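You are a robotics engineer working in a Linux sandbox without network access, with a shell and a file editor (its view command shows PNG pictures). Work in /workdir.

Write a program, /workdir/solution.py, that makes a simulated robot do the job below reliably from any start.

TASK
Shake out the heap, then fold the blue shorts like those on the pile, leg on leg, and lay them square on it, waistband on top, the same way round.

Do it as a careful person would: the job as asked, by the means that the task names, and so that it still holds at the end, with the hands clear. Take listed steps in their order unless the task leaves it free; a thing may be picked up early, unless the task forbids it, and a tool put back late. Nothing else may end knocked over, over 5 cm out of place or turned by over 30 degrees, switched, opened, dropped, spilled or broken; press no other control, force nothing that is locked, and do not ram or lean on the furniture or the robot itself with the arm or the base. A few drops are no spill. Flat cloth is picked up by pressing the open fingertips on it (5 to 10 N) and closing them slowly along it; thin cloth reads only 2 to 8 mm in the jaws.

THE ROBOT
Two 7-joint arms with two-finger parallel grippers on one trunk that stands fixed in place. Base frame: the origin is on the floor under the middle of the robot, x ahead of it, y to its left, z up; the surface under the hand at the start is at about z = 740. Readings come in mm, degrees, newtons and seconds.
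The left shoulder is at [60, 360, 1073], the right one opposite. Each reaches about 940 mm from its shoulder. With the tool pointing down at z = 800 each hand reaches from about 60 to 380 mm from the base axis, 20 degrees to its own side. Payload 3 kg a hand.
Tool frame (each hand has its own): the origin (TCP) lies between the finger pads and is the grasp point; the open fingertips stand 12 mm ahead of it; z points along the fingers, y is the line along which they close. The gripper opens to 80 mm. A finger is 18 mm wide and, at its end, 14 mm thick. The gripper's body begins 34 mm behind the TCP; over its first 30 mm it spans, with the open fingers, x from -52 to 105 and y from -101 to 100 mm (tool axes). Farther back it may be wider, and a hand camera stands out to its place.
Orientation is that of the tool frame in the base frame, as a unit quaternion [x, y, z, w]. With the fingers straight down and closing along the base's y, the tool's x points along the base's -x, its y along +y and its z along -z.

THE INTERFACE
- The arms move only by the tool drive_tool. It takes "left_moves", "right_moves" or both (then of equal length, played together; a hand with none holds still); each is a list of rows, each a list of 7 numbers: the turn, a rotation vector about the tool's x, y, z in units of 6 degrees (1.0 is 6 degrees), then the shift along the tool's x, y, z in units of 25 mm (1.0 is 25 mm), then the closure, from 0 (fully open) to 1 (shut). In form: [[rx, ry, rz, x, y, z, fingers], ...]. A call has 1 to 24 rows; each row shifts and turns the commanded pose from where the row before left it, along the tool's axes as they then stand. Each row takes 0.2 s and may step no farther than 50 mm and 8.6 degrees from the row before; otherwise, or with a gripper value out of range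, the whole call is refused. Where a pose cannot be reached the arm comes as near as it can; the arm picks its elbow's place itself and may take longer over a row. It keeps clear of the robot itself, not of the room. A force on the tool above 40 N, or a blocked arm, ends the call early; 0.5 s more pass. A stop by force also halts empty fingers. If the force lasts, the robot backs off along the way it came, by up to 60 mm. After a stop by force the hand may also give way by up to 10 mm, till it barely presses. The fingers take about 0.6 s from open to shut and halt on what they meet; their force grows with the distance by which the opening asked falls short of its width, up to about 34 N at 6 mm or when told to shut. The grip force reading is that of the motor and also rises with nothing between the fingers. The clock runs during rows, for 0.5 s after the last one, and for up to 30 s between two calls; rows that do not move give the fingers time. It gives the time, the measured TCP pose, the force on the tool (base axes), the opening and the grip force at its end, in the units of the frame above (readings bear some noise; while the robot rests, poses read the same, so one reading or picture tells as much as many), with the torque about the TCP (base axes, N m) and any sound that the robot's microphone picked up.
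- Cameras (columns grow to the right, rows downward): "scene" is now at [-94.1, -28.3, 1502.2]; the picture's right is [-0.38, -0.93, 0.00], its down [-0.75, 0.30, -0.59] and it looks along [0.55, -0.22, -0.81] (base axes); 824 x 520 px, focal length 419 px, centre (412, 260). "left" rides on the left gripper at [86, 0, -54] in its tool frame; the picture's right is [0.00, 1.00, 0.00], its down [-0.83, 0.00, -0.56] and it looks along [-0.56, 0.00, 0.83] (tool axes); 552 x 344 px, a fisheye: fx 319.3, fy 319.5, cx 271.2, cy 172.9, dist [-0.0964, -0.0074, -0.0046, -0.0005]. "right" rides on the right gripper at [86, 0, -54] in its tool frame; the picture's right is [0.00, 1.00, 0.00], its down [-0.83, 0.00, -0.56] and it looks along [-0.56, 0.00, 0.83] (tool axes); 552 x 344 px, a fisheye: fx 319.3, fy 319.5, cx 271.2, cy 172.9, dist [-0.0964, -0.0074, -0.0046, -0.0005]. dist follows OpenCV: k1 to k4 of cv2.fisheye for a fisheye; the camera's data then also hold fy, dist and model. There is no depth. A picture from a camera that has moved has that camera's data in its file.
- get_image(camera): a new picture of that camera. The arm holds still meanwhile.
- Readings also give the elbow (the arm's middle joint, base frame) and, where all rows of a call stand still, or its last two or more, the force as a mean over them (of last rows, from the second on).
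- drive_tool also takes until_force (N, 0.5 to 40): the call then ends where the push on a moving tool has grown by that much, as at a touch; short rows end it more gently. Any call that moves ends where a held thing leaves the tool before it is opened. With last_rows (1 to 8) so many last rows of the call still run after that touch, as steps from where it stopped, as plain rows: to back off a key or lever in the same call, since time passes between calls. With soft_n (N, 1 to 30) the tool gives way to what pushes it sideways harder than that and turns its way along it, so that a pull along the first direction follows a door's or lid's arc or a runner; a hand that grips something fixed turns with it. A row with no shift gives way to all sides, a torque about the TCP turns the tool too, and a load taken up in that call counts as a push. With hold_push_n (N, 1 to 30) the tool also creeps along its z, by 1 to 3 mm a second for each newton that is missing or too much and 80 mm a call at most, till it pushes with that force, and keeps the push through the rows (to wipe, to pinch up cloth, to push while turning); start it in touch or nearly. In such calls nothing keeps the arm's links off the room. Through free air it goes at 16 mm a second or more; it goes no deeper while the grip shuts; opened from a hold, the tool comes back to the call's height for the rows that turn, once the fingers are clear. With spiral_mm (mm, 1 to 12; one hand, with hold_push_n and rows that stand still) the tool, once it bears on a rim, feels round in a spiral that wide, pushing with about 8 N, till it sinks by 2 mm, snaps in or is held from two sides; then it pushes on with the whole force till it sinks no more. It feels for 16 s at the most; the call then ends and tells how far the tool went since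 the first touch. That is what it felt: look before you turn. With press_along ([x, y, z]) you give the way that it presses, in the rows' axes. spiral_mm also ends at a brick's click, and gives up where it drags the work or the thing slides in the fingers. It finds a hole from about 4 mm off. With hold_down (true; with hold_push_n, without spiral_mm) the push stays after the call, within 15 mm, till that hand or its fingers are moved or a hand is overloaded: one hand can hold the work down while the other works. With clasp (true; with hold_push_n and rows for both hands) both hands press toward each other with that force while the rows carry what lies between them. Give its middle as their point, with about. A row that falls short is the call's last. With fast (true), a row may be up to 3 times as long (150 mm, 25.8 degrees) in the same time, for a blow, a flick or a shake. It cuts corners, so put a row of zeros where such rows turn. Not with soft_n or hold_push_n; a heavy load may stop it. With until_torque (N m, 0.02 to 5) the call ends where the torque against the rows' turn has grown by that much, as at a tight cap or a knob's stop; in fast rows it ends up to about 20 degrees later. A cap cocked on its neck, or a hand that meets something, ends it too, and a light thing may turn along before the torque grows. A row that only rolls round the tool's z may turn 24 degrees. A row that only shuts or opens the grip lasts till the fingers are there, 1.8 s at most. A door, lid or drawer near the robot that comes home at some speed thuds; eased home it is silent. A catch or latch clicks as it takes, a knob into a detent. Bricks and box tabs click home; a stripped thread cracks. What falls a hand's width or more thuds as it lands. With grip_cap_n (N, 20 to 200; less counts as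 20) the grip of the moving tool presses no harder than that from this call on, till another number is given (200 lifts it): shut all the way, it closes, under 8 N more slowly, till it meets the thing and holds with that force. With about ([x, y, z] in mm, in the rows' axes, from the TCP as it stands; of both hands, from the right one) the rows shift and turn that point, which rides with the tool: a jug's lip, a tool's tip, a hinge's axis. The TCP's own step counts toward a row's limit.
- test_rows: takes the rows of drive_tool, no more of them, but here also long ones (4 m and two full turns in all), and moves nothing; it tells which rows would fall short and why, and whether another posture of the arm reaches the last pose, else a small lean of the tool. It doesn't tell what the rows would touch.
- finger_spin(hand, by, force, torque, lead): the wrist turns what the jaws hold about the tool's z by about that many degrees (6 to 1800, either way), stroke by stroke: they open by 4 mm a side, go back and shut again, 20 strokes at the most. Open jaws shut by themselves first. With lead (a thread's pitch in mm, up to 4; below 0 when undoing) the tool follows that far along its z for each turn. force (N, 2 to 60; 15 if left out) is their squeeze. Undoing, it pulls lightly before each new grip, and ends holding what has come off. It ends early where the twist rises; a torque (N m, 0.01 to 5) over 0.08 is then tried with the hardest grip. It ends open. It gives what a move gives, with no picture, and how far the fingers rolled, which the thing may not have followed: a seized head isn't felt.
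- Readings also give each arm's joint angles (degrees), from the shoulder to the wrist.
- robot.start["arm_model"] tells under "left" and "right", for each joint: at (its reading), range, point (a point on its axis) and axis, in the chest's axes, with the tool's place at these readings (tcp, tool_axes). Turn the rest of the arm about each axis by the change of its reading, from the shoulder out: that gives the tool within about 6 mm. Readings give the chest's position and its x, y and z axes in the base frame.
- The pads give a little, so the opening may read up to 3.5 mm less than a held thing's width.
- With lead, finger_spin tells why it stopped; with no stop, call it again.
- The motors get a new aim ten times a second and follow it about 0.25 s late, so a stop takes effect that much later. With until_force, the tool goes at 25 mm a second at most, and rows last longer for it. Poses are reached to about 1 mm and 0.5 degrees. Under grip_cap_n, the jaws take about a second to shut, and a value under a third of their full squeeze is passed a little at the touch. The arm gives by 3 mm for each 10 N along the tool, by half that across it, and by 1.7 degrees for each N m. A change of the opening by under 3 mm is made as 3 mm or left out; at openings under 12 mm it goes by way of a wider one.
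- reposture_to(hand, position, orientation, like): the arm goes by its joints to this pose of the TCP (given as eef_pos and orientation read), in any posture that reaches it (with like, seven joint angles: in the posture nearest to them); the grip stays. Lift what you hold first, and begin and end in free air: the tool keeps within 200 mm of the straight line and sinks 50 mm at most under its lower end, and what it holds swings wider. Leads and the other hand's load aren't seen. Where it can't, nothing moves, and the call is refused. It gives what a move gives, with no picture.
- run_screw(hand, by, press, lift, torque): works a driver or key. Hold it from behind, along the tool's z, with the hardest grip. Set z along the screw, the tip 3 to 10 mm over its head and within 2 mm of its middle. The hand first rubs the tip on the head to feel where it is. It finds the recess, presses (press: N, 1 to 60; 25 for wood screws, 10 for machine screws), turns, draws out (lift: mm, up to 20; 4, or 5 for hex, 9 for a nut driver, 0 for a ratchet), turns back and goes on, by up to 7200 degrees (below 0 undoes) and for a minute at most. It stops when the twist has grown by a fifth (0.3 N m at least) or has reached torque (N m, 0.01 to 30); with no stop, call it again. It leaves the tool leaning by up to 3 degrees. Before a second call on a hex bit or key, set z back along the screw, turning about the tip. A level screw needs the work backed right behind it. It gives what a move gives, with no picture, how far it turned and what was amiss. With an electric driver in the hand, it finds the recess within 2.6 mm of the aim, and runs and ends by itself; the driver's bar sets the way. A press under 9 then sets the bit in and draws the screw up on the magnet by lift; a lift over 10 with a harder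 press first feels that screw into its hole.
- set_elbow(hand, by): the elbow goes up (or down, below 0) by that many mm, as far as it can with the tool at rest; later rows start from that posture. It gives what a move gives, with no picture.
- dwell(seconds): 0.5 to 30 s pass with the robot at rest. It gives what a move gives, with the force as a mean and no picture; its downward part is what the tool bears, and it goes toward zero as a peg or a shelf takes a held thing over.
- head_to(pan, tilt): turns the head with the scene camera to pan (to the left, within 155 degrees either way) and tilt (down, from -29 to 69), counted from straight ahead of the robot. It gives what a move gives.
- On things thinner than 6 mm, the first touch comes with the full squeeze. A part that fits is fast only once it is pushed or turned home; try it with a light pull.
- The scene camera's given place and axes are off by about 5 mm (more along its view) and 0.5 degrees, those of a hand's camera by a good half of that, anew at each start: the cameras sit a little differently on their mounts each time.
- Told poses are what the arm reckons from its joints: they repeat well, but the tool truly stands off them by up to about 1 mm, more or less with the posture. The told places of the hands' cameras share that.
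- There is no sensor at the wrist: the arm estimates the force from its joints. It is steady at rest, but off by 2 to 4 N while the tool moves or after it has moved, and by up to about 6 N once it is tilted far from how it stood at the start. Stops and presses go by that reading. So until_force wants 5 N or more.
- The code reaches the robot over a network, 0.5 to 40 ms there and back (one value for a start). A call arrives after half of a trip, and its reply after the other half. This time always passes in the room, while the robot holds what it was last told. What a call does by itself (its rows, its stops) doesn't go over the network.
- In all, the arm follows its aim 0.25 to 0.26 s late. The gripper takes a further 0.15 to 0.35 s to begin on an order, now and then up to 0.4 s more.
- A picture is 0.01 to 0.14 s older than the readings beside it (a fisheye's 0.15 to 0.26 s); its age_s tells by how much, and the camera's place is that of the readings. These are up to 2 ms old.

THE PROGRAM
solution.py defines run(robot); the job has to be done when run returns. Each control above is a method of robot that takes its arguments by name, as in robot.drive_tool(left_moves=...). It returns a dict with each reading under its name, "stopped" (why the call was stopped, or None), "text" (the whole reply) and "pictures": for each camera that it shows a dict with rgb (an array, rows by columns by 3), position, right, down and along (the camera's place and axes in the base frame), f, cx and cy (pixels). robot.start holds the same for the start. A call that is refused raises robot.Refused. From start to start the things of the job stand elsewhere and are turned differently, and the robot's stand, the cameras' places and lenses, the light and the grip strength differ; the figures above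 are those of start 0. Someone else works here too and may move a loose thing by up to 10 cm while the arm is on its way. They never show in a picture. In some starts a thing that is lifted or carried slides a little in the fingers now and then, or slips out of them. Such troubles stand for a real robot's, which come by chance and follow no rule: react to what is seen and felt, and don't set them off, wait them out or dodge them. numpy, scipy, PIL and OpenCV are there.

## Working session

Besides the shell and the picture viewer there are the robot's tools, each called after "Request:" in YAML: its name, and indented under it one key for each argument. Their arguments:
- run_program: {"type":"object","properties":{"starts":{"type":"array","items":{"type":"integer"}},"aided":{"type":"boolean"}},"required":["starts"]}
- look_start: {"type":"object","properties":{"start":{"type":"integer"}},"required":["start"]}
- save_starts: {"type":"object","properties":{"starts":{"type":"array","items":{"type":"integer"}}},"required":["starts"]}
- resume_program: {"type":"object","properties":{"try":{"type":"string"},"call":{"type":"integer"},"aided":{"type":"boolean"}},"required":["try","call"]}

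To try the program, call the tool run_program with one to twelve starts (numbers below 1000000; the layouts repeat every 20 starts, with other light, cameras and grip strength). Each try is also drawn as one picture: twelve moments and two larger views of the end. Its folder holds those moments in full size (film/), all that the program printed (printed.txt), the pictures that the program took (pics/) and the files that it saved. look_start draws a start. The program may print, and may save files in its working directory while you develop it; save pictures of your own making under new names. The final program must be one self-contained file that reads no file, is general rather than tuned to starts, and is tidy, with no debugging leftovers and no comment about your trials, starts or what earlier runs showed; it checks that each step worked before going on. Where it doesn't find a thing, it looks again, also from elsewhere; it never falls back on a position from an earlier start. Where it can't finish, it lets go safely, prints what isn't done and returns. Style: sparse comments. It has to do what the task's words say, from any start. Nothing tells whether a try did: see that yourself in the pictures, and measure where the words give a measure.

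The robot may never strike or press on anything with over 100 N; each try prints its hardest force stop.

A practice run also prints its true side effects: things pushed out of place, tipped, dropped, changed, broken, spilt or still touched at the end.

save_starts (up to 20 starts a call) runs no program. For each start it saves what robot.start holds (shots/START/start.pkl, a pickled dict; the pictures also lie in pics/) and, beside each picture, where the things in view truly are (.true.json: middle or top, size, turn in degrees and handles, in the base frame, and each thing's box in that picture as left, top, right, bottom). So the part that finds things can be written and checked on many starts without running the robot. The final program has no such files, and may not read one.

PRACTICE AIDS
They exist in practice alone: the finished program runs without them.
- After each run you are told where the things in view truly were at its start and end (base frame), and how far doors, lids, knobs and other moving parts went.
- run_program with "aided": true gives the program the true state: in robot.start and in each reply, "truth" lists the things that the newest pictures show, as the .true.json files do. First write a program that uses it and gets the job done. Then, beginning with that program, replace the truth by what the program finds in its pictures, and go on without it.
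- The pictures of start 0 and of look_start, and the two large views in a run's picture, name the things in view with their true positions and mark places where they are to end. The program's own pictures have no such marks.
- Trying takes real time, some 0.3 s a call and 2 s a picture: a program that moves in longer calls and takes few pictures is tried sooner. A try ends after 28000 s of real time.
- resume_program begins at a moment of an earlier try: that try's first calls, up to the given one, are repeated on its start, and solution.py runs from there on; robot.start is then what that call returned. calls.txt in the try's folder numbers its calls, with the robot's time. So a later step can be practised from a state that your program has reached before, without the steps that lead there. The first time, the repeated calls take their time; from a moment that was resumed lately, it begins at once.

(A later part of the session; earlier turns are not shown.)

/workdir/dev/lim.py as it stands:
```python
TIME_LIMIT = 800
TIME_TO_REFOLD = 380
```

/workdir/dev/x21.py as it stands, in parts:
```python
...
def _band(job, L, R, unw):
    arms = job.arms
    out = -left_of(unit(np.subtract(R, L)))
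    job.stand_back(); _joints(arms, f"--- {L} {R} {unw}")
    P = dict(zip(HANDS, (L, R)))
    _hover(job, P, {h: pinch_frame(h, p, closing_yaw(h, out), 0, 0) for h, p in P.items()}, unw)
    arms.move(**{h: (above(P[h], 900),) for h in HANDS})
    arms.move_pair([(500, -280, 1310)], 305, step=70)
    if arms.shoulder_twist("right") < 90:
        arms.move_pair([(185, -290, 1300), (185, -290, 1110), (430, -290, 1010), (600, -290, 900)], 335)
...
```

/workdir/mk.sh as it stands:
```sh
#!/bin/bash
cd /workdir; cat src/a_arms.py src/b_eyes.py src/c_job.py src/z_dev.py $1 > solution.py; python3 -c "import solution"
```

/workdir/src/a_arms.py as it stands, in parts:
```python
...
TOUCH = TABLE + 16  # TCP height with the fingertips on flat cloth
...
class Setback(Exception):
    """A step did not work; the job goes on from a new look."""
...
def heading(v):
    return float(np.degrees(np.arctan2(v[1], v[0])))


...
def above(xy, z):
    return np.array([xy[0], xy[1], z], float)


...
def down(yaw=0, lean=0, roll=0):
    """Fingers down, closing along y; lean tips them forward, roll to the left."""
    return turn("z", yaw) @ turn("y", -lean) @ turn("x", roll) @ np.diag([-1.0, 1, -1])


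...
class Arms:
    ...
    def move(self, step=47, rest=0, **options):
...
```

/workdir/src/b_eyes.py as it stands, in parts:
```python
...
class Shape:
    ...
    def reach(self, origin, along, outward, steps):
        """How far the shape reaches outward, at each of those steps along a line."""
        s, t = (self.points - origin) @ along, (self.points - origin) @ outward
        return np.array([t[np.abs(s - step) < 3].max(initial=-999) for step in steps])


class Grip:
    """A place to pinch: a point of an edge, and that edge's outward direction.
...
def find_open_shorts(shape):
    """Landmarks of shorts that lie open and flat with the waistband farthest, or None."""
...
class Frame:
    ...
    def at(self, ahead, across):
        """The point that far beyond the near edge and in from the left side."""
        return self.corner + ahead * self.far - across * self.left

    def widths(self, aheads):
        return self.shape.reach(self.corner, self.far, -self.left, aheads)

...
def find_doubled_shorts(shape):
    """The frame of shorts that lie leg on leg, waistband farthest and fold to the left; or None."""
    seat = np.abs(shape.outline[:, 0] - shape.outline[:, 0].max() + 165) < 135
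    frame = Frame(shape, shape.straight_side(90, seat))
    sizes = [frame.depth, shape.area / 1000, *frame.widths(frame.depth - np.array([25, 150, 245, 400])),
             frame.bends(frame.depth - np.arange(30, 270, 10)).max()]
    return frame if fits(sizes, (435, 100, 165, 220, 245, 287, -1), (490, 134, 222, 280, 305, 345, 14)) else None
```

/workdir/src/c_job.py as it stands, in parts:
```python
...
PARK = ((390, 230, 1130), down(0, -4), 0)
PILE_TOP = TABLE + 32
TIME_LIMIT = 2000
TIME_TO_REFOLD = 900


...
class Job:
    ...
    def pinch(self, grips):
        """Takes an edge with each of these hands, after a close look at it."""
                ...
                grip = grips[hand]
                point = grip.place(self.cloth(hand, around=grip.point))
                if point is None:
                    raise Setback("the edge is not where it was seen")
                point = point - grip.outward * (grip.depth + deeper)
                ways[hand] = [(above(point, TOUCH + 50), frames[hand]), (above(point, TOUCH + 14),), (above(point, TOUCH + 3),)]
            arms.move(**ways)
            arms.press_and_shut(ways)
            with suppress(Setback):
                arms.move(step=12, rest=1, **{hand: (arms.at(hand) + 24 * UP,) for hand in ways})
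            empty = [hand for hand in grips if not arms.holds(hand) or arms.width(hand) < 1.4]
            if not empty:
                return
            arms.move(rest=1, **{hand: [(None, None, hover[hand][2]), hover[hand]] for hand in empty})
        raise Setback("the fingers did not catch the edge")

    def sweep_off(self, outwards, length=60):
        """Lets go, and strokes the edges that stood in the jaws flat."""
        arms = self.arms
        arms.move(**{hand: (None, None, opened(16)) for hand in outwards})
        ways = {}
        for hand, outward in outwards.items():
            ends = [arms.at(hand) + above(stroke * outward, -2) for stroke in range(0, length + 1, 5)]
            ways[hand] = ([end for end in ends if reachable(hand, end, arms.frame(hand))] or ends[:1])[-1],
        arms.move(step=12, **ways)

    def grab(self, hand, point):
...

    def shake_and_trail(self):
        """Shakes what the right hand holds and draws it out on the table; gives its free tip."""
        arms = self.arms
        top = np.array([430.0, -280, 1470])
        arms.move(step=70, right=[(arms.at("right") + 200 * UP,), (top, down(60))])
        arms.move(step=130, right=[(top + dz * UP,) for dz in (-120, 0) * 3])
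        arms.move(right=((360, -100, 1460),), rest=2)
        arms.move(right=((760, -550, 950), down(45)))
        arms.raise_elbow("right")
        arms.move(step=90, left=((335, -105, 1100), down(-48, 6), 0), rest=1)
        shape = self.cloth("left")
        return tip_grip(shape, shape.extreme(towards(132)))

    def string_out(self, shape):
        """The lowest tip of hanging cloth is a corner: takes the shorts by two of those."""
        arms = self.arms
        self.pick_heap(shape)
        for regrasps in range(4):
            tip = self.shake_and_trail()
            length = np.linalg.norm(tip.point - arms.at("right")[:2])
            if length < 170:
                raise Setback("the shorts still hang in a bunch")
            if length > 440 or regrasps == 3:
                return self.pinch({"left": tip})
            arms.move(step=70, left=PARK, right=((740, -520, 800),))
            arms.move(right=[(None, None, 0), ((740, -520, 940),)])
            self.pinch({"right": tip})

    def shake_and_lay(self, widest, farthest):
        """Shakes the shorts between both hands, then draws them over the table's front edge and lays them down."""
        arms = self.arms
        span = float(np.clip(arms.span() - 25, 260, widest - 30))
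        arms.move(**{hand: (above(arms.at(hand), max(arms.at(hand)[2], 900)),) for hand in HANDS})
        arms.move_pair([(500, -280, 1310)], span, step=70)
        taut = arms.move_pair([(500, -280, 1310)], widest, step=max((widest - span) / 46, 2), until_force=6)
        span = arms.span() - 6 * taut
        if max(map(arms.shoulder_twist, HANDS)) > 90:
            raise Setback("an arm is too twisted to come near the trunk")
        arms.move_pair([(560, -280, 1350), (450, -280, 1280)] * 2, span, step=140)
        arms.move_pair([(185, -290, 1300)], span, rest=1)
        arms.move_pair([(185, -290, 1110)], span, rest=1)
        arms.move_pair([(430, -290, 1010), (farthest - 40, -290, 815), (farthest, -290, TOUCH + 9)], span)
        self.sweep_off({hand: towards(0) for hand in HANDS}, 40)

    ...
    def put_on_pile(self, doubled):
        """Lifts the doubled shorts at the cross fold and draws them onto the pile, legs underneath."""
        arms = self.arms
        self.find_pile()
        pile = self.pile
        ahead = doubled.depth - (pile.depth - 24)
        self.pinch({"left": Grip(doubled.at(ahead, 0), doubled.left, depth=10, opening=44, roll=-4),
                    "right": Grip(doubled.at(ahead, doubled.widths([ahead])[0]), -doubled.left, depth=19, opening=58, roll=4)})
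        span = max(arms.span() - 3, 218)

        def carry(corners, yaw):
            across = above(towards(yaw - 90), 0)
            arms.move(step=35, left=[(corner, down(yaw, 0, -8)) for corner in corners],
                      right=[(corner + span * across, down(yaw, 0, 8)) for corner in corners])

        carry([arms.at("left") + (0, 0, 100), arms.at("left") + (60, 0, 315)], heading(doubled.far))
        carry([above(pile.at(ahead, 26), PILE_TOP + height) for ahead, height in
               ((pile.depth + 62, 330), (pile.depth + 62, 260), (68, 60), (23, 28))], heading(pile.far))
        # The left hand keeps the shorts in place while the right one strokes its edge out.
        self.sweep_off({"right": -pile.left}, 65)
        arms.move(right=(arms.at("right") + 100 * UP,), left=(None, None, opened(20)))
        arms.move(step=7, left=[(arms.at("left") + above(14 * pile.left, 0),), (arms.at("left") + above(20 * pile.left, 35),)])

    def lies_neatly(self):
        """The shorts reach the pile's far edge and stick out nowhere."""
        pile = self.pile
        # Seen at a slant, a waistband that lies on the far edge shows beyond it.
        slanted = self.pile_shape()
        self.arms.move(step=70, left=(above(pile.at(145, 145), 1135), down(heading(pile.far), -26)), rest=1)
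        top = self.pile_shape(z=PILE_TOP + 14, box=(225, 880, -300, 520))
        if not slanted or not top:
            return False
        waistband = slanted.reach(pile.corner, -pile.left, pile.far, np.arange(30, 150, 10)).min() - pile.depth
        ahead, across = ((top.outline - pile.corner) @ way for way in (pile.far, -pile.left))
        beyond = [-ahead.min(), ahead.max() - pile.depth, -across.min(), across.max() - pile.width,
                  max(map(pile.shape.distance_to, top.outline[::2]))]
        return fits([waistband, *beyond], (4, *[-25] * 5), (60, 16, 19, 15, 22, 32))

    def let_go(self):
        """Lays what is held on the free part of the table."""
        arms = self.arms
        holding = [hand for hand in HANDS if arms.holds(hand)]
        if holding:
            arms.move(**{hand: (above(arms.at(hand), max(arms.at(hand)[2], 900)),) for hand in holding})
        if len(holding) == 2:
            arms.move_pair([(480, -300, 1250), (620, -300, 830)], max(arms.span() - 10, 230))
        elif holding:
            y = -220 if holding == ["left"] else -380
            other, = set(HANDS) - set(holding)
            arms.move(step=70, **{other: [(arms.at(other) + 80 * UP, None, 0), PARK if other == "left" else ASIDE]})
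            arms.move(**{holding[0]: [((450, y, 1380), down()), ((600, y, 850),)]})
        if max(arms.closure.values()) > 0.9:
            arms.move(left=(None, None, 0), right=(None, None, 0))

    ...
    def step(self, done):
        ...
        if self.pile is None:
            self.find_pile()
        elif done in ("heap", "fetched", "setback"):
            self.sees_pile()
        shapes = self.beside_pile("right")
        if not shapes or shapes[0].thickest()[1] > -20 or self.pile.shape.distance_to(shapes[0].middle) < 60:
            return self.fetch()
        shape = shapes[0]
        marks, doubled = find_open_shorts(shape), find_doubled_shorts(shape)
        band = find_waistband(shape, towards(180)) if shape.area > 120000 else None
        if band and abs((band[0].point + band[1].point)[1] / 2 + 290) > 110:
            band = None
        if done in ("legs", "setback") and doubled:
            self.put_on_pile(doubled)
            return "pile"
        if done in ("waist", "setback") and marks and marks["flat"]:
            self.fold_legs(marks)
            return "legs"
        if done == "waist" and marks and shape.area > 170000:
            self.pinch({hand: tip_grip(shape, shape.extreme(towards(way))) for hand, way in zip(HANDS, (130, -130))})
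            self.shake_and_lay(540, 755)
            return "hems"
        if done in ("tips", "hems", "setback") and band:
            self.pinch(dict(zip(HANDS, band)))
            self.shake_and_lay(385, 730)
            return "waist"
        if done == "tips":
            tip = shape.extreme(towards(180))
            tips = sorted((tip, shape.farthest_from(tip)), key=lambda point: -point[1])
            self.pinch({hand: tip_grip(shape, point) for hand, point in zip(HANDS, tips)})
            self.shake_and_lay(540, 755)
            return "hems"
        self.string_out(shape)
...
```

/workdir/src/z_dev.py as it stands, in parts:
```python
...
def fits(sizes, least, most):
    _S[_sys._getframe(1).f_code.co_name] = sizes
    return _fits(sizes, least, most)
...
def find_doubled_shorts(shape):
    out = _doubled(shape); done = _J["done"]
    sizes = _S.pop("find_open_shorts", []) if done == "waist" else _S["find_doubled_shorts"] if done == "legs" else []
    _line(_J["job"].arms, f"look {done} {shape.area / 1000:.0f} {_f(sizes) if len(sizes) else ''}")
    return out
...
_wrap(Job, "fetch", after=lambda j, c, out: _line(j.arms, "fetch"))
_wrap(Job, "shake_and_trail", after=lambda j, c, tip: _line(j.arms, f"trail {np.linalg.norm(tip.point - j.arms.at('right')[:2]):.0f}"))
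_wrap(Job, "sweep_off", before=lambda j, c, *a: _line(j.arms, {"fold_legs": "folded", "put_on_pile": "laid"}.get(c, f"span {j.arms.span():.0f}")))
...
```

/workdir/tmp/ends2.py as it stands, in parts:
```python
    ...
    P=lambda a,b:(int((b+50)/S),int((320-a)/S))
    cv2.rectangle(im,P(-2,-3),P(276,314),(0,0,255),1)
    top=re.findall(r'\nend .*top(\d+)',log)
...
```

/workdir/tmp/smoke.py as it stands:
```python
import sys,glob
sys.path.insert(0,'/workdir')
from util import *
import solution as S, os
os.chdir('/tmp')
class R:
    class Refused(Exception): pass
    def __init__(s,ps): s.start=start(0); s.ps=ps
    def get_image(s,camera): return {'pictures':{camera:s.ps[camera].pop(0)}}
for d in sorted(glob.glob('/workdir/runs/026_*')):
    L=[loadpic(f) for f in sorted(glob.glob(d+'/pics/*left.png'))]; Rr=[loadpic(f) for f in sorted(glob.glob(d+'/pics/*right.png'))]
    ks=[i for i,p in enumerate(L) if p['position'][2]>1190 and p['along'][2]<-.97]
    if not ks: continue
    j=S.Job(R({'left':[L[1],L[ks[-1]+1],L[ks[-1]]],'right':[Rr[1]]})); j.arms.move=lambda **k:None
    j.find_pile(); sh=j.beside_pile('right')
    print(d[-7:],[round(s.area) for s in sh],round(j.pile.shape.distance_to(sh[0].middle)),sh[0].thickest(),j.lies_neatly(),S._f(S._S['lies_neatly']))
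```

Request:
run_program:
  starts: [49,46,41,51,40,45]
  aided: true

```text
start 49: the program ran to its end; ended at 117 s after 50 calls; force stops 0; side effects: none; picture: runs/029_start49/film.png
truly, at the start (base frame, mm): blue work shorts middle [456.0, -185.0, 773.0], its own corners (two of the hem, then the upper outer ends) [[502.0, -196.0, 741.0], [493.0, -67.0, 741.0], [388.0, -67.0, 745.0], [363.0, -216.0, 742.0]], the middle of its top edge [436.0, -110.0, 741.0], 18% lying open; folded work shorts middle [567.0, 196.0, 764.0], turned -81.0 degrees; folded work shorts middle [559.0, 197.0, 748.0], turned -82.0 degrees
truly, at the end (base frame, mm): blue work shorts middle [456.0, -185.0, 773.0], its own corners (two of the hem, then the upper outer ends) [[502.0, -196.0, 741.0], [493.0, -67.0, 741.0], [388.0, -67.0, 745.0], [363.0, -216.0, 742.0]], the middle of its top edge [436.0, -110.0, 741.0], 18% lying open; folded work shorts middle [567.0, 196.0, 764.0], turned -81.0 degrees; folded work shorts middle [559.0, 197.0, 748.0], turned -82.0 degrees

start 46: the program ran to its end; ended at 118 s after 42 calls; force stops 0; side effects: none; picture: runs/029_start46/film.png
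truly, at the start (base frame, mm): blue work shorts middle [444.0, -144.0, 773.0], its own corners (two of the hem, then the upper outer ends) [[398.0, -134.0, 741.0], [407.0, -263.0, 741.0], [512.0, -262.0, 745.0], [537.0, -114.0, 742.0]], the middle of its top edge [464.0, -220.0, 741.0], 18% lying open; folded work shorts middle [499.0, 172.0, 764.0], turned -100.0 degrees; folded work shorts middle [492.0, 178.0, 748.0], turned -101.0 degrees
truly, at the end (base frame, mm): blue work shorts middle [444.0, -144.0, 773.0], its own corners (two of the hem, then the upper outer ends) [[398.0, -134.0, 741.0], [407.0, -263.0, 741.0], [512.0, -262.0, 745.0], [537.0, -114.0, 742.0]], the middle of its top edge [464.0, -220.0, 741.0], 18% lying open; folded work shorts middle [499.0, 172.0, 764.0], turned -100.0 degrees; folded work shorts middle [492.0, 178.0, 748.0], turned -101.0 degrees

start 41: the program ran to its end; ended at 90 s after 44 calls; force stops 0; side effects: none; picture: runs/029_start41/film.png
truly, at the start (base frame, mm): blue work shorts middle [444.0, -144.0, 773.0], its own corners (two of the hem, then the upper outer ends) [[398.0, -134.0, 741.0], [407.0, -263.0, 741.0], [512.0, -262.0, 745.0], [537.0, -114.0, 742.0]], the middle of its top edge [464.0, -220.0, 741.0], 18% lying open; folded work shorts middle [498.0, 197.0, 764.0], turned -79.0 degrees; folded work shorts middle [492.0, 199.0, 748.0], turned -81.0 degrees
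truly, at the end (base frame, mm): blue work shorts middle [444.0, -144.0, 773.0], its own corners (two of the hem, then the upper outer ends) [[398.0, -134.0, 741.0], [407.0, -263.0, 741.0], [512.0, -262.0, 746.0], [537.0, -114.0, 742.0]], the middle of its top edge [464.0, -220.0, 741.0], 18% lying open; folded work shorts middle [498.0, 197.0, 764.0], turned -79.0 degrees; folded work shorts middle [492.0, 199.0, 748.0], turned -81.0 degrees

start 51: the program ran to its end; ended at 92 s after 46 calls; force stops 0; side effects: none; picture: runs/029_start51/film.png
truly, at the start (base frame, mm): blue work shorts middle [463.0, -174.0, 774.0], its own corners (two of the hem, then the upper outer ends) [[484.0, -218.0, 741.0], [495.0, -105.0, 741.0], [501.0, -96.0, 766.0], [502.0, -213.0, 762.0]], the middle of its top edge [462.0, -90.0, 784.0], 18% lying open; folded work shorts middle [462.0, 190.0, 764.0], turned -85.0 degrees; folded work shorts middle [453.0, 189.0, 748.0], turned -86.0 degrees
truly, at the end (base frame, mm): blue work shorts middle [463.0, -175.0, 772.0], its own corners (two of the hem, then the upper outer ends) [[484.0, -217.0, 741.0], [495.0, -105.0, 741.0], [501.0, -96.0, 766.0], [503.0, -214.0, 762.0]], the middle of its top edge [464.0, -92.0, 784.0], 19% lying open; folded work shorts middle [462.0, 190.0, 764.0], turned -85.0 degrees; folded work shorts middle [453.0, 189.0, 748.0], turned -86.0 degrees

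start 40: the program ran to its end; ended at 91 s after 46 calls; force stops 0; side effects: none; picture: runs/029_start40/film.png
truly, at the start (base frame, mm): blue work shorts middle [463.0, -174.0, 774.0], its own corners (two of the hem, then the upper outer ends) [[484.0, -218.0, 741.0], [495.0, -106.0, 741.0], [501.0, -96.0, 766.0], [501.0, -213.0, 762.0]], the middle of its top edge [462.0, -91.0, 784.0], 18% lying open; folded work shorts middle [559.0, 233.0, 764.0], turned -88.0 degrees; folded work shorts middle [549.0, 229.0, 748.0], turned -90.0 degrees
truly, at the end (base frame, mm): blue work shorts middle [463.0, -175.0, 772.0], its own corners (two of the hem, then the upper outer ends) [[484.0, -218.0, 741.0], [495.0, -106.0, 741.0], [501.0, -96.0, 766.0], [503.0, -214.0, 762.0]], the middle of its top edge [464.0, -92.0, 784.0], 19% lying open; folded work shorts middle [559.0, 233.0, 764.0], turned -88.0 degrees; folded work shorts middle [549.0, 229.0, 748.0], turned -90.0 degrees

start 45: the program ran to its end; ended at 85 s after 38 calls; force stops 0; side effects: none; picture: runs/029_start45/film.png
truly, at the start (base frame, mm): blue work shorts middle [456.0, -185.0, 773.0], its own corners (two of the hem, then the upper outer ends) [[502.0, -196.0, 741.0], [493.0, -67.0, 741.0], [388.0, -67.0, 745.0], [363.0, -216.0, 742.0]], the middle of its top edge [436.0, -110.0, 741.0], 18% lying open; folded work shorts middle [476.0, 155.0, 764.0], turned -93.0 degrees; folded work shorts middle [465.0, 154.0, 748.0], turned -95.0 degrees
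truly, at the end (base frame, mm): blue work shorts middle [456.0, -185.0, 773.0], its own corners (two of the hem, then the upper outer ends) [[502.0, -196.0, 741.0], [493.0, -67.0, 741.0], [388.0, -67.0, 745.0], [363.0, -216.0, 742.0]], the middle of its top edge [436.0, -110.0, 741.0], 18% lying open; folded work shorts middle [476.0, 155.0, 764.0], turned -93.0 degrees; folded work shorts middle [465.0, 154.0, 748.0], turned -95.0 degrees
```

```bash
cd /workdir; for s in 49 46 41 51 40 45; do echo == $s; grep -E '^J|note|SETB' runs/029_start$s/log.txt | sed -E 's/n=[0-9]+ L.* R\[/R[/; s/ e\[.*//; s/^J //' | uniq | cut -c1-230 | tr '\n' ';' | sed 's/;---/\n---/g; s/move_pair/P/g'; echo; done
```

```text
== 49
--- (330, -188) (404, -524) 1 R[319 -300 1250] q[-2 -51 8 134 7 98 4];hover R[405 -523 850] q[30 0 -55 160 1 21 -129];elbow R[405 -523 850] q[30 0 -55 160 1 20 -129];unwound R[405 -523 850] q[56 -75 -94 152 -85 75 -76];hover R[405 -523 850] q[56 -75 -94 152 -85 75 -76];elbow R[405 -523 850] q[56 -75 -94 152 -85 75 -76];down R[404 -524 776] q[61 -76 -106 149 -96 70 -74];P R[501 -435 1309] q[79 -46 -52 99 -37 109 -66];P R[599 -458 901] q[11 15 -21 128 8 38 -106]
--- (366, -214) (447, -535) 1 R[320 -300 1250] q[3 -50 6 134 4 98 7];hover R[448 -535 851] q[27 9 -48 151 16 24 -140];elbow R[448 -535 851] q[27 8 -48 151 16 24 -140];unwound R[448 -535 851] q[-97 17 67 150 -34 28 -104];hover R[449 -535 852] q[-97 17 67 150 -34 28 -104];elbow R[449 -535 851] q[-97 17 67 150 -34 28 -104];down R[446 -535 776] q[-75 28 41 145 -55 22 -89];P R[501 -434 1309] q[-133 26 139 101 -17 98 -84]
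--- (330, -188) (404, -524) 1 R[320 -299 1249] q[12 -50 0 134 0 98 13];hover R[405 -524 852] q[62 -12 -94 158 -31 24 -106];elbow R[404 -524 851] q[63 -8 -94 159 -20 22 -113];unwound R[405 -524 851] q[56 -75 -94 152 -86 75 -75];hover R[404 -524 851] q[56 -75 -93 152 -86 74 -76];elbow R[404 -524 851] q[56 -75 -93 152 -86 74 -76];down R[404 -524 776] q[61 -76 -107 149 -97 70 -73];P R[501 -431 1310] q[80 -46 -52 99 -37 109 -66];P R[599 -460 901] q[12 16 -22 127 9 39 -106]
--- (300, -130) (310, -460) 1 R[320 -300 1249] q[4 -50 5 134 4 98 8];hover R[311 -460 850] q[42 -33 -84 165 -32 48 -118];elbow R[312 -460 851] q[-13 -8 -15 166 15 43 -152];hover R[311 -460 850] q[-13 -8 -15 166 15 43 -152];elbow R[311 -460 850] q[-13 -8 -15 166 15 43 -152];down R[309 -460 777] q[-10 10 -13 163 33 31 -166];P R[501 -432 1309] q[-16 -18 6 102 2 95 -101];P R[600 -458 900] q[-7 15 -3 127 1 38 -101]
--- (345, -150) (375, -480) 1 R[319 -300 1249] q[-14 -53 15 134 12 100 -4];hover R[376 -482 852] q[6 -6 -29 166 -9 21 -110];elbow R[376 -482 852] q[6 -6 -29 166 -9 21 -110];hover R[376 -481 851] q[6 -6 -29 166 -9 21 -110];elbow R[375 -482 851] q[6 -6 -29 166 -9 21 -110];down R[375 -480 777] q[-3 13 -11 163 26 6 -135];P R[499 -432 1309] q[13 -19 -17 102 -6 96 -94];P R[600 -458 901] q[26 18 -37 127 17 40 -112];
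== 46
--- (330, -188) (404, -524) 2 R[320 -300 1250] q[2 -50 6 134 5 98 6];hover R[405 -525 852] q[37 -0 -63 159 -1 21 -128];unwound R[406 -525 852] q[56 -75 -93 152 -85 75 -76];hover R[405 -525 852] q[56 -75 -93 152 -85 75 -76];down R[405 -524 776] q[61 -76 -107 149 -97 70 -73];P R[502 -434 1310] q[80 -46 -52 99 -37 109 -66];P R[600 -456 900] q[12 15 -22 128 9 38 -106]
--- (366, -214) (447, -535) 2 R[320 -301 1250] q[3 -50 5 134 4 98 7];hover R[447 -534 851] q[28 8 -49 151 16 24 -140];unwound R[447 -534 851] q[64 -69 -96 144 -81 70 -78];hover R[447 -535 852] q[64 -69 -96 144 -81 70 -78];down R[447 -535 776] q[70 -72 -108 142 -92 65 -75];P R[501 -431 1309] q[77 -44 -52 100 -35 108 -68];P R[600 -460 900] q[14 16 -25 127 11 39 -108]
--- (330, -188) (404, -524) 2 R[319 -298 1249] q[4 -50 5 134 4 98 8];hover R[406 -523 851] q[43 -0 -69 160 1 21 -128];unwound R[405 -522 851] q[56 -74 -93 152 -85 74 -76];hover R[406 -523 852] q[56 -74 -93 152 -85 74 -76];down R[404 -524 776] q[61 -76 -107 149 -97 70 -73];P R[501 -433 1310] q[79 -46 -52 99 -37 109 -66];P R[599 -456 901] q[10 15 -20 128 9 39 -106]
--- (300, -130) (310, -460) 2 R[319 -300 1250] q[4 -50 5 134 4 98 7];hover R[312 -458 851] q[42 -33 -83 165 -30 47 -119];unwound R[312 -458 852] q[44 -68 -93 161 -61 72 -96];hover R[312 -458 852] q[44 -68 -93 161 -61 72 -96];down R[310 -460 776] q[52 -68 -110 158 -73 64 -95];P R[500 -432 1309] q[66 -36 -50 101 -27 103 -74];P R[600 -458 901] q[17 16 -27 127 12 39 -108]
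--- (345, -150) (375, -480) 2 R[320 -299 1249] q[6 -50 4 134 3 98 9];hover R[375 -481 852] q[33 -10 -61 166 -24 23 -99];unwound R[375 -481 852] q[53 -79 -92 159 -86 80 -64];hover R[374 -481 853] q[53 -79 -92 159 -86 80 -64];down R[375 -480 776] q[58 -79 -107 156 -100 74 -62];P R[499 -433 1310] q[83 -50 -51 99 -40 112 -63];P R[598 -458 900] q[18 16 -28 127 11 39 -108];
== 41
--- F (471, -138) (487, -343) (397, 343) -10 218 8 0 R[320 -300 1250] q[2 -50 6 134 5 98 6];hover R[487 -344 852] q[1 6 1 151 10 24 -10];down R[488 -342 776] q[-0 20 3 148 14 12 -14];carry R[541 -355 1090] q[-5 -12 3 129 9 64 -9];carry R[377 99 804] q[38 28 15 130 -12 16 72];sweep_off R[377 98 804] q[37 28 16 130 -11 16 71];sweep_off R[365 34 802] q[32 22 17 141 -10 10 67]
--- F (471, -138) (487, -343) (397, 343) -10 218 8 1 R[319 -298 1252] q[16 -50 -1 134 -1 98 15];hover R[486 -344 851] q[17 6 -14 151 13 24 -12];elbow R[486 -344 851] q[17 6 -14 151 13 24 -12];hover R[486 -344 851] q[17 6 -14 151 13 24 -12];elbow R[486 -344 851] q[17 6 -14 151 13 24 -12];down R[487 -342 776] q[8 20 -3 148 22 13 -20];carry R[544 -357 1090] q[5 -12 -7 129 8 64 -8];carry R[376 99 804] q[44 27 10 130 -2 16 65];sweep_off R[377 99 804] q[44 27 10 130 -2 16 65];sweep_off R[366 35 803] q[38 22 12 141 -0 11 60]
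--- F (471, -138) (487, -343) (381, 396) -9 218 8 1 R[319 -299 1251] q[24 -50 -6 134 -4 98 20];hover R[487 -346 851] q[29 6 -26 151 16 24 -14];elbow R[487 -345 851] q[29 6 -26 151 16 24 -14];hover R[487 -345 852] q[29 6 -26 151 16 24 -14];elbow R[487 -345 852] q[29 6 -26 151 16 24 -14];down R[487 -342 776] q[10 20 -4 148 23 13 -20];carry R[543 -358 1090] q[6 -12 -8 129 7 63 -8];carry R[366 152 804] q[49 31 9 122 -3 20 69];sweep_off R[366 152 804] q[49 31 9 122 -3 20 69];sweep_off R[354 88 801] q[45 25 10 134 -2 14 65]
--- F (471, -138) (487, -343) (312, 335) 5 218 8 1 R[319 -298 1252] q[29 -51 -9 134 -7 98 23];hover R[487 -342 851] q[36 7 -32 151 20 25 -17];elbow R[488 -342 851] q[36 7 -32 150 20 25 -17];hover R[488 -342 851] q[36 7 -32 150 20 25 -17];elbow R[488 -342 851] q[36 7 -32 150 20 25 -17];down R[487 -343 776] q[6 20 -1 148 21 13 -20];carry R[543 -356 1090] q[3 -12 -5 129 8 64 -8];carry R[356 93 803] q[41 26 14 132 -3 16 51];sweep_off R[356 94 804] q[42 26 14 132 -3 16 51];sweep_off R[362 29 802] q[34 22 16 142 -1 12 44];
== 51
--- F (471, -138) (487, -343) (397, 343) -10 205 8 1 R[320 -300 1250] q[-5 -51 10 134 8 99 2];hover R[488 -342 851] q[-7 6 9 151 8 24 -8];elbow R[487 -342 851] q[-7 6 9 151 8 24 -8];hover R[487 -342 851] q[-7 6 9 151 8 24 -8];elbow R[487 -342 851] q[-7 6 9 151 8 24 -8];down R[487 -344 776] q[-7 20 8 149 7 12 -9];carry R[540 -343 1091] q[-13 -12 12 129 11 64 -10];carry R[379 111 804] q[32 30 21 127 -20 18 78];sweep_off R[379 112 804] q[32 30 21 127 -20 18 78];sweep_off R[368 48 803] q[26 25 22 138 -19 13 75]
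--- F (471, -138) (487, -343) (333, 325) 12 205 8 1 R[320 -299 1251] q[8 -50 3 134 2 98 10];hover R[487 -344 851] q[8 6 -6 151 12 24 -12];elbow R[487 -344 851] q[8 6 -6 151 12 24 -11];hover R[487 -344 851] q[8 6 -6 151 12 24 -11];elbow R[487 -344 851] q[8 6 -6 151 12 24 -12];down R[486 -342 777] q[5 20 -1 148 20 13 -18];carry R[541 -341 1091] q[3 -12 -3 130 8 63 -7];carry R[403 104 804] q[38 30 14 124 -2 22 40];sweep_off R[403 104 804] q[38 30 14 124 -2 22 40];sweep_off R[416 40 802] q[31 26 15 132 0 18 32]
--- F (471, -138) (487, -343) (381, 396) -9 205 8 1 R[320 -302 1248] q[14 -50 -1 134 -0 97 14];hover R[488 -344 851] q[16 6 -13 151 13 24 -12];elbow R[488 -344 851] q[16 6 -13 151 13 24 -12];hover R[488 -344 851] q[16 6 -13 151 13 24 -12];elbow R[488 -343 851] q[16 6 -13 151 13 24 -12];down R[486 -343 776] q[6 20 -2 149 21 12 -19];carry R[542 -342 1092] q[4 -12 -4 129 8 64 -7];carry R[368 165 805] q[48 33 10 119 -6 22 72];sweep_off R[367 164 805] q[48 33 10 119 -6 22 72];sweep_off R[356 100 802] q[44 27 11 132 -5 15 68]
--- F (471, -138) (487, -343) (420, 390) 4 205 8 1 R[322 -301 1250] q[28 -50 -9 134 -6 98 22];hover R[487 -342 851] q[35 7 -31 151 18 25 -16];elbow R[486 -343 851] q[35 7 -31 151 18 25 -16];hover R[486 -342 851] q[35 7 -31 151 18 25 -15];elbow R[486 -343 851] q[35 7 -31 151 18 25 -16];down R[487 -343 776] q[4 20 -0 148 19 13 -17];carry R[541 -343 1090] q[2 -12 -2 129 8 63 -7];carry R[458 160 806] q[41 39 11 107 -2 29 47];sweep_off R[458 160 806] q[41 39 11 107 -2 29 47];sweep_off R[463 95 804] q[36 33 12 118 -1 24 42];
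== 40
--- F (471, -138) (487, -343) (397, 343) -12 200 11 1 R[320 -300 1250] q[3 -50 6 134 4 98 7];hover R[488 -343 852] q[2 6 0 151 10 24 -10];elbow R[488 -343 851] q[2 6 0 151 10 24 -10];hover R[487 -343 852] q[2 6 0 151 10 24 -10];elbow R[487 -343 852] q[2 6 0 151 10 24 -10];down R[488 -344 776] q[0 20 3 149 14 12 -14];carry R[541 -338 1090] q[-7 -12 5 129 13 64 -10];carry R[373 118 804] q[40 29 15 129 -11 13 74];sweep_off R[373 118 804] q[40 29 15 129 -11 13 74];sweep_off R[359 54 802] q[34 24 17 140 -10 7 71]
--- F (471, -138) (487, -343) (333, 325) 12 200 11 1 R[320 -301 1249] q[15 -50 -1 134 -0 98 14];hover R[488 -343 852] q[16 6 -14 151 14 24 -13];elbow R[488 -343 852] q[16 6 -14 151 14 24 -13];hover R[488 -343 851] q[16 6 -14 151 14 24 -13];elbow R[488 -342 852] q[16 6 -14 151 14 24 -13];down R[488 -343 776] q[7 20 -2 148 22 13 -20];carry R[541 -337 1090] q[2 -12 -3 129 11 64 -9];carry R[402 108 805] q[36 30 17 125 2 19 36];sweep_off R[402 108 805] q[36 30 17 125 2 19 36];sweep_off R[416 45 804] q[27 26 19 133 4 16 29]
--- F (471, -138) (487, -343) (381, 396) -11 200 11 1 R[320 -299 1251] q[10 -50 2 134 2 98 11];hover R[487 -343 850] q[10 6 -8 151 12 24 -12];elbow R[486 -343 850] q[10 6 -8 151 12 24 -12];hover R[486 -343 850] q[10 6 -8 151 12 24 -12];elbow R[486 -343 850] q[10 6 -8 151 12 24 -12];down R[487 -343 777] q[6 20 -2 148 22 13 -20];carry R[542 -338 1089] q[2 -12 -3 129 12 64 -9];carry R[360 170 805] q[49 32 10 121 -6 17 74];sweep_off R[360 170 805] q[49 33 10 121 -6 17 74];sweep_off R[347 107 803] q[45 26 12 134 -4 10 70]
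--- F (471, -138) (487, -343) (420, 390) 4 200 11 1 R[322 -300 1250] q[26 -50 -8 134 -5 98 20];hover R[486 -343 850] q[32 7 -29 151 18 25 -16];elbow R[486 -343 850] q[33 7 -29 151 18 24 -15];hover R[487 -343 851] q[33 7 -29 151 18 25 -15];elbow R[487 -343 851] q[33 7 -29 151 18 25 -15];down R[487 -343 776] q[8 20 -3 148 22 13 -20];carry R[540 -338 1090] q[3 -12 -4 130 11 64 -9];carry R[458 166 805] q[42 39 10 108 2 26 44];sweep_off R[458 166 805] q[42 39 10 108 2 26 44];sweep_off R[462 102 802] q[36 34 12 118 4 21 38];
== 45
--- F (471, -138) (487, -343) (397, 343) -12 205 8 2 R[320 -300 1250] q[-11 -52 13 134 10 99 -2];hover R[487 -343 852] q[-16 6 18 151 6 23 -7];hover R[488 -343 851] q[-16 6 18 151 6 23 -7];down R[486 -344 776] q[-13 20 13 149 -1 12 -2];carry R[542 -342 1090] q[-26 -13 24 129 14 64 -12];carry R[372 112 804] q[26 32 27 127 -29 20 88];sweep_off R[371 112 804] q[26 32 27 127 -29 20 88];sweep_off R[358 49 803] q[21 25 27 139 -29 13 85]
--- F (471, -138) (487, -343) (333, 325) 12 205 8 2 R[319 -300 1249] q[4 -50 4 135 4 98 8];hover R[487 -346 851] q[3 6 -2 151 10 24 -10];hover R[487 -347 851] q[3 6 -2 151 10 24 -10];down R[487 -343 776] q[2 20 2 149 15 12 -14];carry R[541 -343 1090] q[-2 -12 1 129 9 64 -8];carry R[403 103 804] q[34 30 18 125 -6 21 43];sweep_off R[403 103 804] q[34 30 17 124 -7 22 43];sweep_off R[417 39 803] q[27 26 19 132 -5 18 36]
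--- F (471, -138) (487, -343) (340, 380) -11 205 8 2 R[322 -301 1250] q[9 -50 2 134 2 98 10];hover R[487 -343 850] q[9 6 -7 151 12 24 -12];hover R[488 -342 851] q[9 6 -7 151 12 24 -12];down R[487 -343 776] q[6 20 -1 148 21 13 -20];carry R[542 -342 1090] q[4 -12 -4 129 8 63 -7];carry R[319 148 804] q[50 29 11 127 -9 18 80];sweep_off R[319 148 805] q[50 29 11 127 -9 18 79];sweep_off R[307 85 802] q[47 23 12 139 -9 11 77]
--- F (471, -138) (487, -343) (420, 390) 4 205 8 2 R[320 -300 1250] q[27 -50 -8 134 -6 98 21];hover R[487 -343 852] q[35 7 -31 151 19 25 -16];hover R[488 -343 851] q[35 7 -31 151 19 24 -16];down R[487 -343 777] q[4 19 0 149 19 12 -18];carry R[542 -342 1090] q[2 -12 -2 129 8 64 -7];carry R[458 160 805] q[42 39 11 107 -2 28 47];sweep_off R[458 160 804] q[41 39 11 107 -2 29 47];sweep_off R[463 96 803] q[35 34 12 118 -1 24 42];
```

```bash
cd /workdir; python3 - <<'E'
def sub(s,a,c,n=1):
    assert s.count(a)==n,(s.count(a),a)
    return s.replace(a,c)
c=open('src/c_job.py').read()
c=sub(c,'''TIME_LIMIT = 2000
TIME_TO_REFOLD = 900
''','''TIME_LIMIT = 2200
TIME_TO_REFOLD = 800
''')
c=sub(c,'''        arms.move(step=12, **ways)
''','''        with suppress(Setback):
            arms.move(step=12, **ways)
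''')
c=sub(c,'def shake_and_trail(self):','def shake_and_trail(self, height):')
c=sub(c,'''((760, -550, 950), down(45))''','''((760, -550, height), down(45))''')
c=sub(c,c[c.index('        for regrasps in range(4):'):c.index('            arms.move(step=70, left=PARK, right=((740')],'''        for enough in (440, 440, 440, 380, 380):
            tip = self.shake_and_trail(950)
            length = np.linalg.norm(tip.point - arms.at("right")[:2])
            if length > enough:
                return self.pinch({"left": tip})
            if length < 200:
                arms.move(step=70, left=PARK)
                tip = self.shake_and_trail(820)
''')
c=sub(c,'''            self.pinch({"right": tip})
''','''            self.pinch({"right": tip})
        raise Setback("the shorts still hang in a bunch")
''')
c=sub(c,'def shake_and_lay(self, widest, farthest):','def shake_and_lay(self, widest):')
c=sub(c,'(farthest - 40, -290, 815), (farthest, -290, TOUCH + 9)]','(690, -290, 815), (730, -290, TOUCH + 9)]')
c=sub(c,'self.shake_and_lay(540, 755)','self.shake_and_lay(540)',3)
c=sub(c,'self.shake_and_lay(385, 730)','self.shake_and_lay(385)')
c=sub(c,'''        ahead = doubled.depth - (pile.depth - 24)
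        self.pinch({"left": Grip(doubled.at(ahead, 0), doubled.left, depth=10, opening=44, roll=-4),
                    "right": Grip(doubled.at(ahead, doubled.widths([ahead])[0]), -doubled.left, depth=19, opening=58, roll=4)})
        span = max(arms.span() - 3, 218)
''','''        fold = doubled.depth - (pile.depth - 29)
        slanted = fold - 6  # spreads the legs as far as those on the pile
        self.pinch({"left": Grip(doubled.at(fold, 0), doubled.left, depth=10, opening=44, roll=-4),
                    "right": Grip(doubled.at(slanted, doubled.widths([slanted])[0]), -doubled.left, depth=19, opening=58, roll=4)})
        span = max(arms.span() - 4, 203)
''')
c=sub(c,'''(68, 60), (23, 28))], heading(pile.far))''','''(71, 60), (26, 28))], heading(pile.far) - 1)''')
c=sub(c,'''above(pile.at(ahead, 26), PILE_TOP + height)''','''above(pile.at(ahead, 25), PILE_TOP + height)''')
c=sub(c,c[c.index('        waistband = slanted.reach'):c.index('    def let_go(self):')],'''        waistband = np.median(slanted.reach(pile.corner, -pile.left, pile.far, np.arange(30, 150, 10))) - pile.depth
        ahead, across = ((top.outline - pile.corner) @ way for way in (pile.far, -pile.left))
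        beyond = [waistband, -ahead.min(), ahead.max() - pile.depth, -across.min(), across.max() - pile.width,
                  max(map(pile.shape.distance_to, top.outline[::2]))]
        slack = 6 * (self.arms.state["clock"] > TIME_TO_REFOLD)
        return fits(beyond, (5, -25, -25, -25, -5 - slack, -25), np.add((55, 16, 19, 15, 22, 30), slack))

''')
c=sub(c,'''        marks, doubled = find_open_shorts(shape), find_doubled_shorts(shape)
''','''        marks, doubled = find_open_shorts(shape), find_doubled_shorts(shape)
''')
open('src/c_job.py','w').write(c)
b=open('src/b_eyes.py').read()
b=sub(b,'''    seat = np.abs(shape.outline[:, 0] - shape.outline[:, 0].max() + 165) < 135
''','''    seat = np.abs(shape.outline[:, 0] - shape.outline[:, 0].max() + 165) < 135
    if not seat.any():
        return None
''')
open('src/b_eyes.py','w').write(b)
z=open('src/z_dev.py').read()
z=sub(z,'after=lambda j, c, tip: _line','after=lambda j, c, tip, h: _line')
z=sub(z,'_S["find_doubled_shorts"] if','_S.get("find_doubled_shorts", []) if')
open('src/z_dev.py','w').write(z)
E
sed -i 's/P(-2,-3),P(276,314)/P(-3,-2),P(275,315)/' tmp/ends2.py
printf 'TIME_LIMIT = 1000\nTIME_TO_REFOLD = 500\n' > dev/lim.py; ./mk.sh dev/lim.py; cd tmp; python3 smoke.py; sed -n '/def string_out/,/def let_go/p' ../src/c_job.py
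```

```text
start20 [49408, 4080] 256 [ 459. -160.] True [5 -1 -7 -2 15 28]
start21 [45704, 2036] 198 [ 443. -160.] True [16 8 5 -1 16 19]
start22 [45136] 203 [ 445. -160.] False [29 11 12 5 -11 13]
start23 [48892, 1768] 258 [ 459. -156.] False [28 3 12 3 9 36]
start25 [44012] 177 [ 471. -176.] True [20 9 17 -6 2 18]
start26 [45148] 181 [ 439. -170.] False [25 -2 23 10 -0 23]
start30 [49336, 4072] 231 [ 461. -158.] True [12 6 4 -3 -2 23]
start33 [48784, 1280] 176 [ 467. -162.] True [12 4 -3 4 8 15]
start35 [49492, 3656] 198 [ 457. -154.] True [12 9 -3 -7 2 22]
start38 [48172, 1872] 168 [ 457. -158.] True [19 9 9 -0 10 30]
    def string_out(self, shape):
        """The lowest tip of hanging cloth is a corner: takes the shorts by two of those."""
        arms = self.arms
        self.pick_heap(shape)
        for enough in (440, 440, 440, 380, 380):
            tip = self.shake_and_trail(950)
            length = np.linalg.norm(tip.point - arms.at("right")[:2])
            if length > enough:
                return self.pinch({"left": tip})
            if length < 200:
                arms.move(step=70, left=PARK)
                tip = self.shake_and_trail(820)
            arms.move(step=70, left=PARK, right=((740, -520, 800),))
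            arms.move(right=[(None, None, 0), ((740, -520, 940),)])
            self.pinch({"right": tip})
        raise Setback("the shorts still hang in a bunch")

    def shake_and_lay(self, widest):
        """Shakes the shorts between both hands, then draws them over the table's front edge and lays them down."""
        arms = self.arms
        span = float(np.clip(arms.span() - 25, 260, widest - 30))
        arms.move(**{hand: (above(arms.at(hand), max(arms.at(hand)[2], 900)),) for hand in HANDS})
        arms.move_pair([(500, -280, 1310)], span, step=70)
        taut = arms.move_pair([(500, -280, 1310)], widest, step=max((widest - span) / 46, 2), until_force=6)
        span = arms.span() - 6 * taut
        if max(map(arms.shoulder_twist, HANDS)) > 90:
            raise Setback("an arm is too twisted to come near the trunk")
        arms.move_pair([(560, -280, 1350), (450, -280, 1280)] * 2, span, step=140)
        arms.move_pair([(185, -290, 1300)], span, rest=1)
        arms.move_pair([(185, -290, 1110)], span, rest=1)
        arms.move_pair([(430, -290, 1010), (690, -290, 815), (730, -290, TOUCH + 9)], span)
        self.sweep_off({hand: towards(0) for hand in HANDS}, 40)

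    def fold_legs(self, marks):
        """Turns the left half over onto the right half, by the ends of its side seam."""
        arms = self.arms
        self.pinch({"left": Grip(marks["hem"][1], marks["left"], 1), "right": Grip(marks["waist"][1], marks["left"], -1)})
        near = 335
        far = near + np.sqrt(min(arms.span() + 5, 415) ** 2 - 130 ** 2)
        arms.move(step=35, left=[(arms.at("left") + 90 * UP,), ((near, 165, 900), down())],
                  right=[(arms.at("right") + (0, 15, 50),), ((far, 50, 840), down())])
        arms.move(step=35, rest=1, left=[((near, 25, 900),), ((near, -110, 870),), ((near - 10, -325, 830),)],
                  right=[((far, -30, 880),), ((far, -110, 875),), ((far, -205, 815),)])
        corners = {}
        for hand, offset, direction in (("left", (-20, -95), (-1, -1)), ("right", (18, -90), (1, -0.7))):
            expected = arms.at(hand)[:2] + offset
            shape = self.cloth(hand, around=expected)
            clear = shape.outline[:, 1] < arms.at(hand)[1] - 40
            corners[hand] = shape.extreme(direction, clear) if clear.any() else None
            if corners[hand] is None or np.linalg.norm(corners[hand] - expected) > 75:
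                raise Setback("the lower leg is not where it should be")
        ahead = towards(heading(corners["right"] - corners["left"]) - 15)
        ends = {"left": corners["left"] + 19 * ahead + 7 * left_of(ahead),
                "right": corners["right"] - 31 * ahead + 13 * left_of(ahead)}
        arms.move(step=25, **{hand: (above(end, TOUCH + 11),) for hand, end in ends.items()})
        self.sweep_off({hand: -left_of(ahead) for hand in HANDS})

    def put_on_pile(self, doubled):
        """Lifts the doubled shorts at the cross fold and draws them onto the pile, legs underneath."""
        arms = self.arms
        self.find_pile()
        pile = self.pile
        fold = doubled.depth - (pile.depth - 29)
        slanted = fold - 6  # spreads the legs as far as those on the pile
        self.pinch({"left": Grip(doubled.at(fold, 0), doubled.left, depth=10, opening=44, roll=-4),
                    "right": Grip(doubled.at(slanted, doubled.widths([slanted])[0]), -doubled.left, depth=19, opening=58, roll=4)})
        span = max(arms.span() - 4, 203)

        def carry(corners, yaw):
            across = above(towards(yaw - 90), 0)
            arms.move(step=35, left=[(corner, down(yaw, 0, -8)) for corner in corners],
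                      right=[(corner + span * across, down(yaw, 0, 8)) for corner in corners])

        carry([arms.at("left") + (0, 0, 100), arms.at("left") + (60, 0, 315)], heading(doubled.far))
        carry([above(pile.at(ahead, 25), PILE_TOP + height) for ahead, height in
               ((pile.depth + 62, 330), (pile.depth + 62, 260), (71, 60), (26, 28))], heading(pile.far) - 1)
        # The left hand keeps the shorts in place while the right one strokes its edge out.
        self.sweep_off({"right": -pile.left}, 65)
        arms.move(right=(arms.at("right") + 100 * UP,), left=(None, None, opened(20)))
        arms.move(step=7, left=[(arms.at("left") + above(14 * pile.left, 0),), (arms.at("left") + above(20 * pile.left, 35),)])

    def lies_neatly(self):
        """The shorts reach the pile's far edge and stick out nowhere."""
        pile = self.pile
        # Seen at a slant, a waistband that lies on the far edge shows beyond it.
        slanted = self.pile_shape()
        self.arms.move(step=70, left=(above(pile.at(145, 145), 1135), down(heading(pile.far), -26)), rest=1)
        top = self.pile_shape(z=PILE_TOP + 14, box=(225, 880, -300, 520))
        if not slanted or not top:
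            return False
        waistband = np.median(slanted.reach(pile.corner, -pile.left, pile.far, np.arange(30, 150, 10))) - pile.depth
        ahead, across = ((top.outline - pile.corner) @ way for way in (pile.far, -pile.left))
        beyond = [waistband, -ahead.min(), ahead.max() - pile.depth, -across.min(), across.max() - pile.width,
                  max(map(pile.shape.distance_to, top.outline[::2]))]
        slack = 6 * (self.arms.state["clock"] > TIME_TO_REFOLD)
        return fits(beyond, (5, -25, -25, -25, -5 - slack, -25), np.add((55, 16, 19, 15, 22, 30), slack))

    def let_go(self):
```

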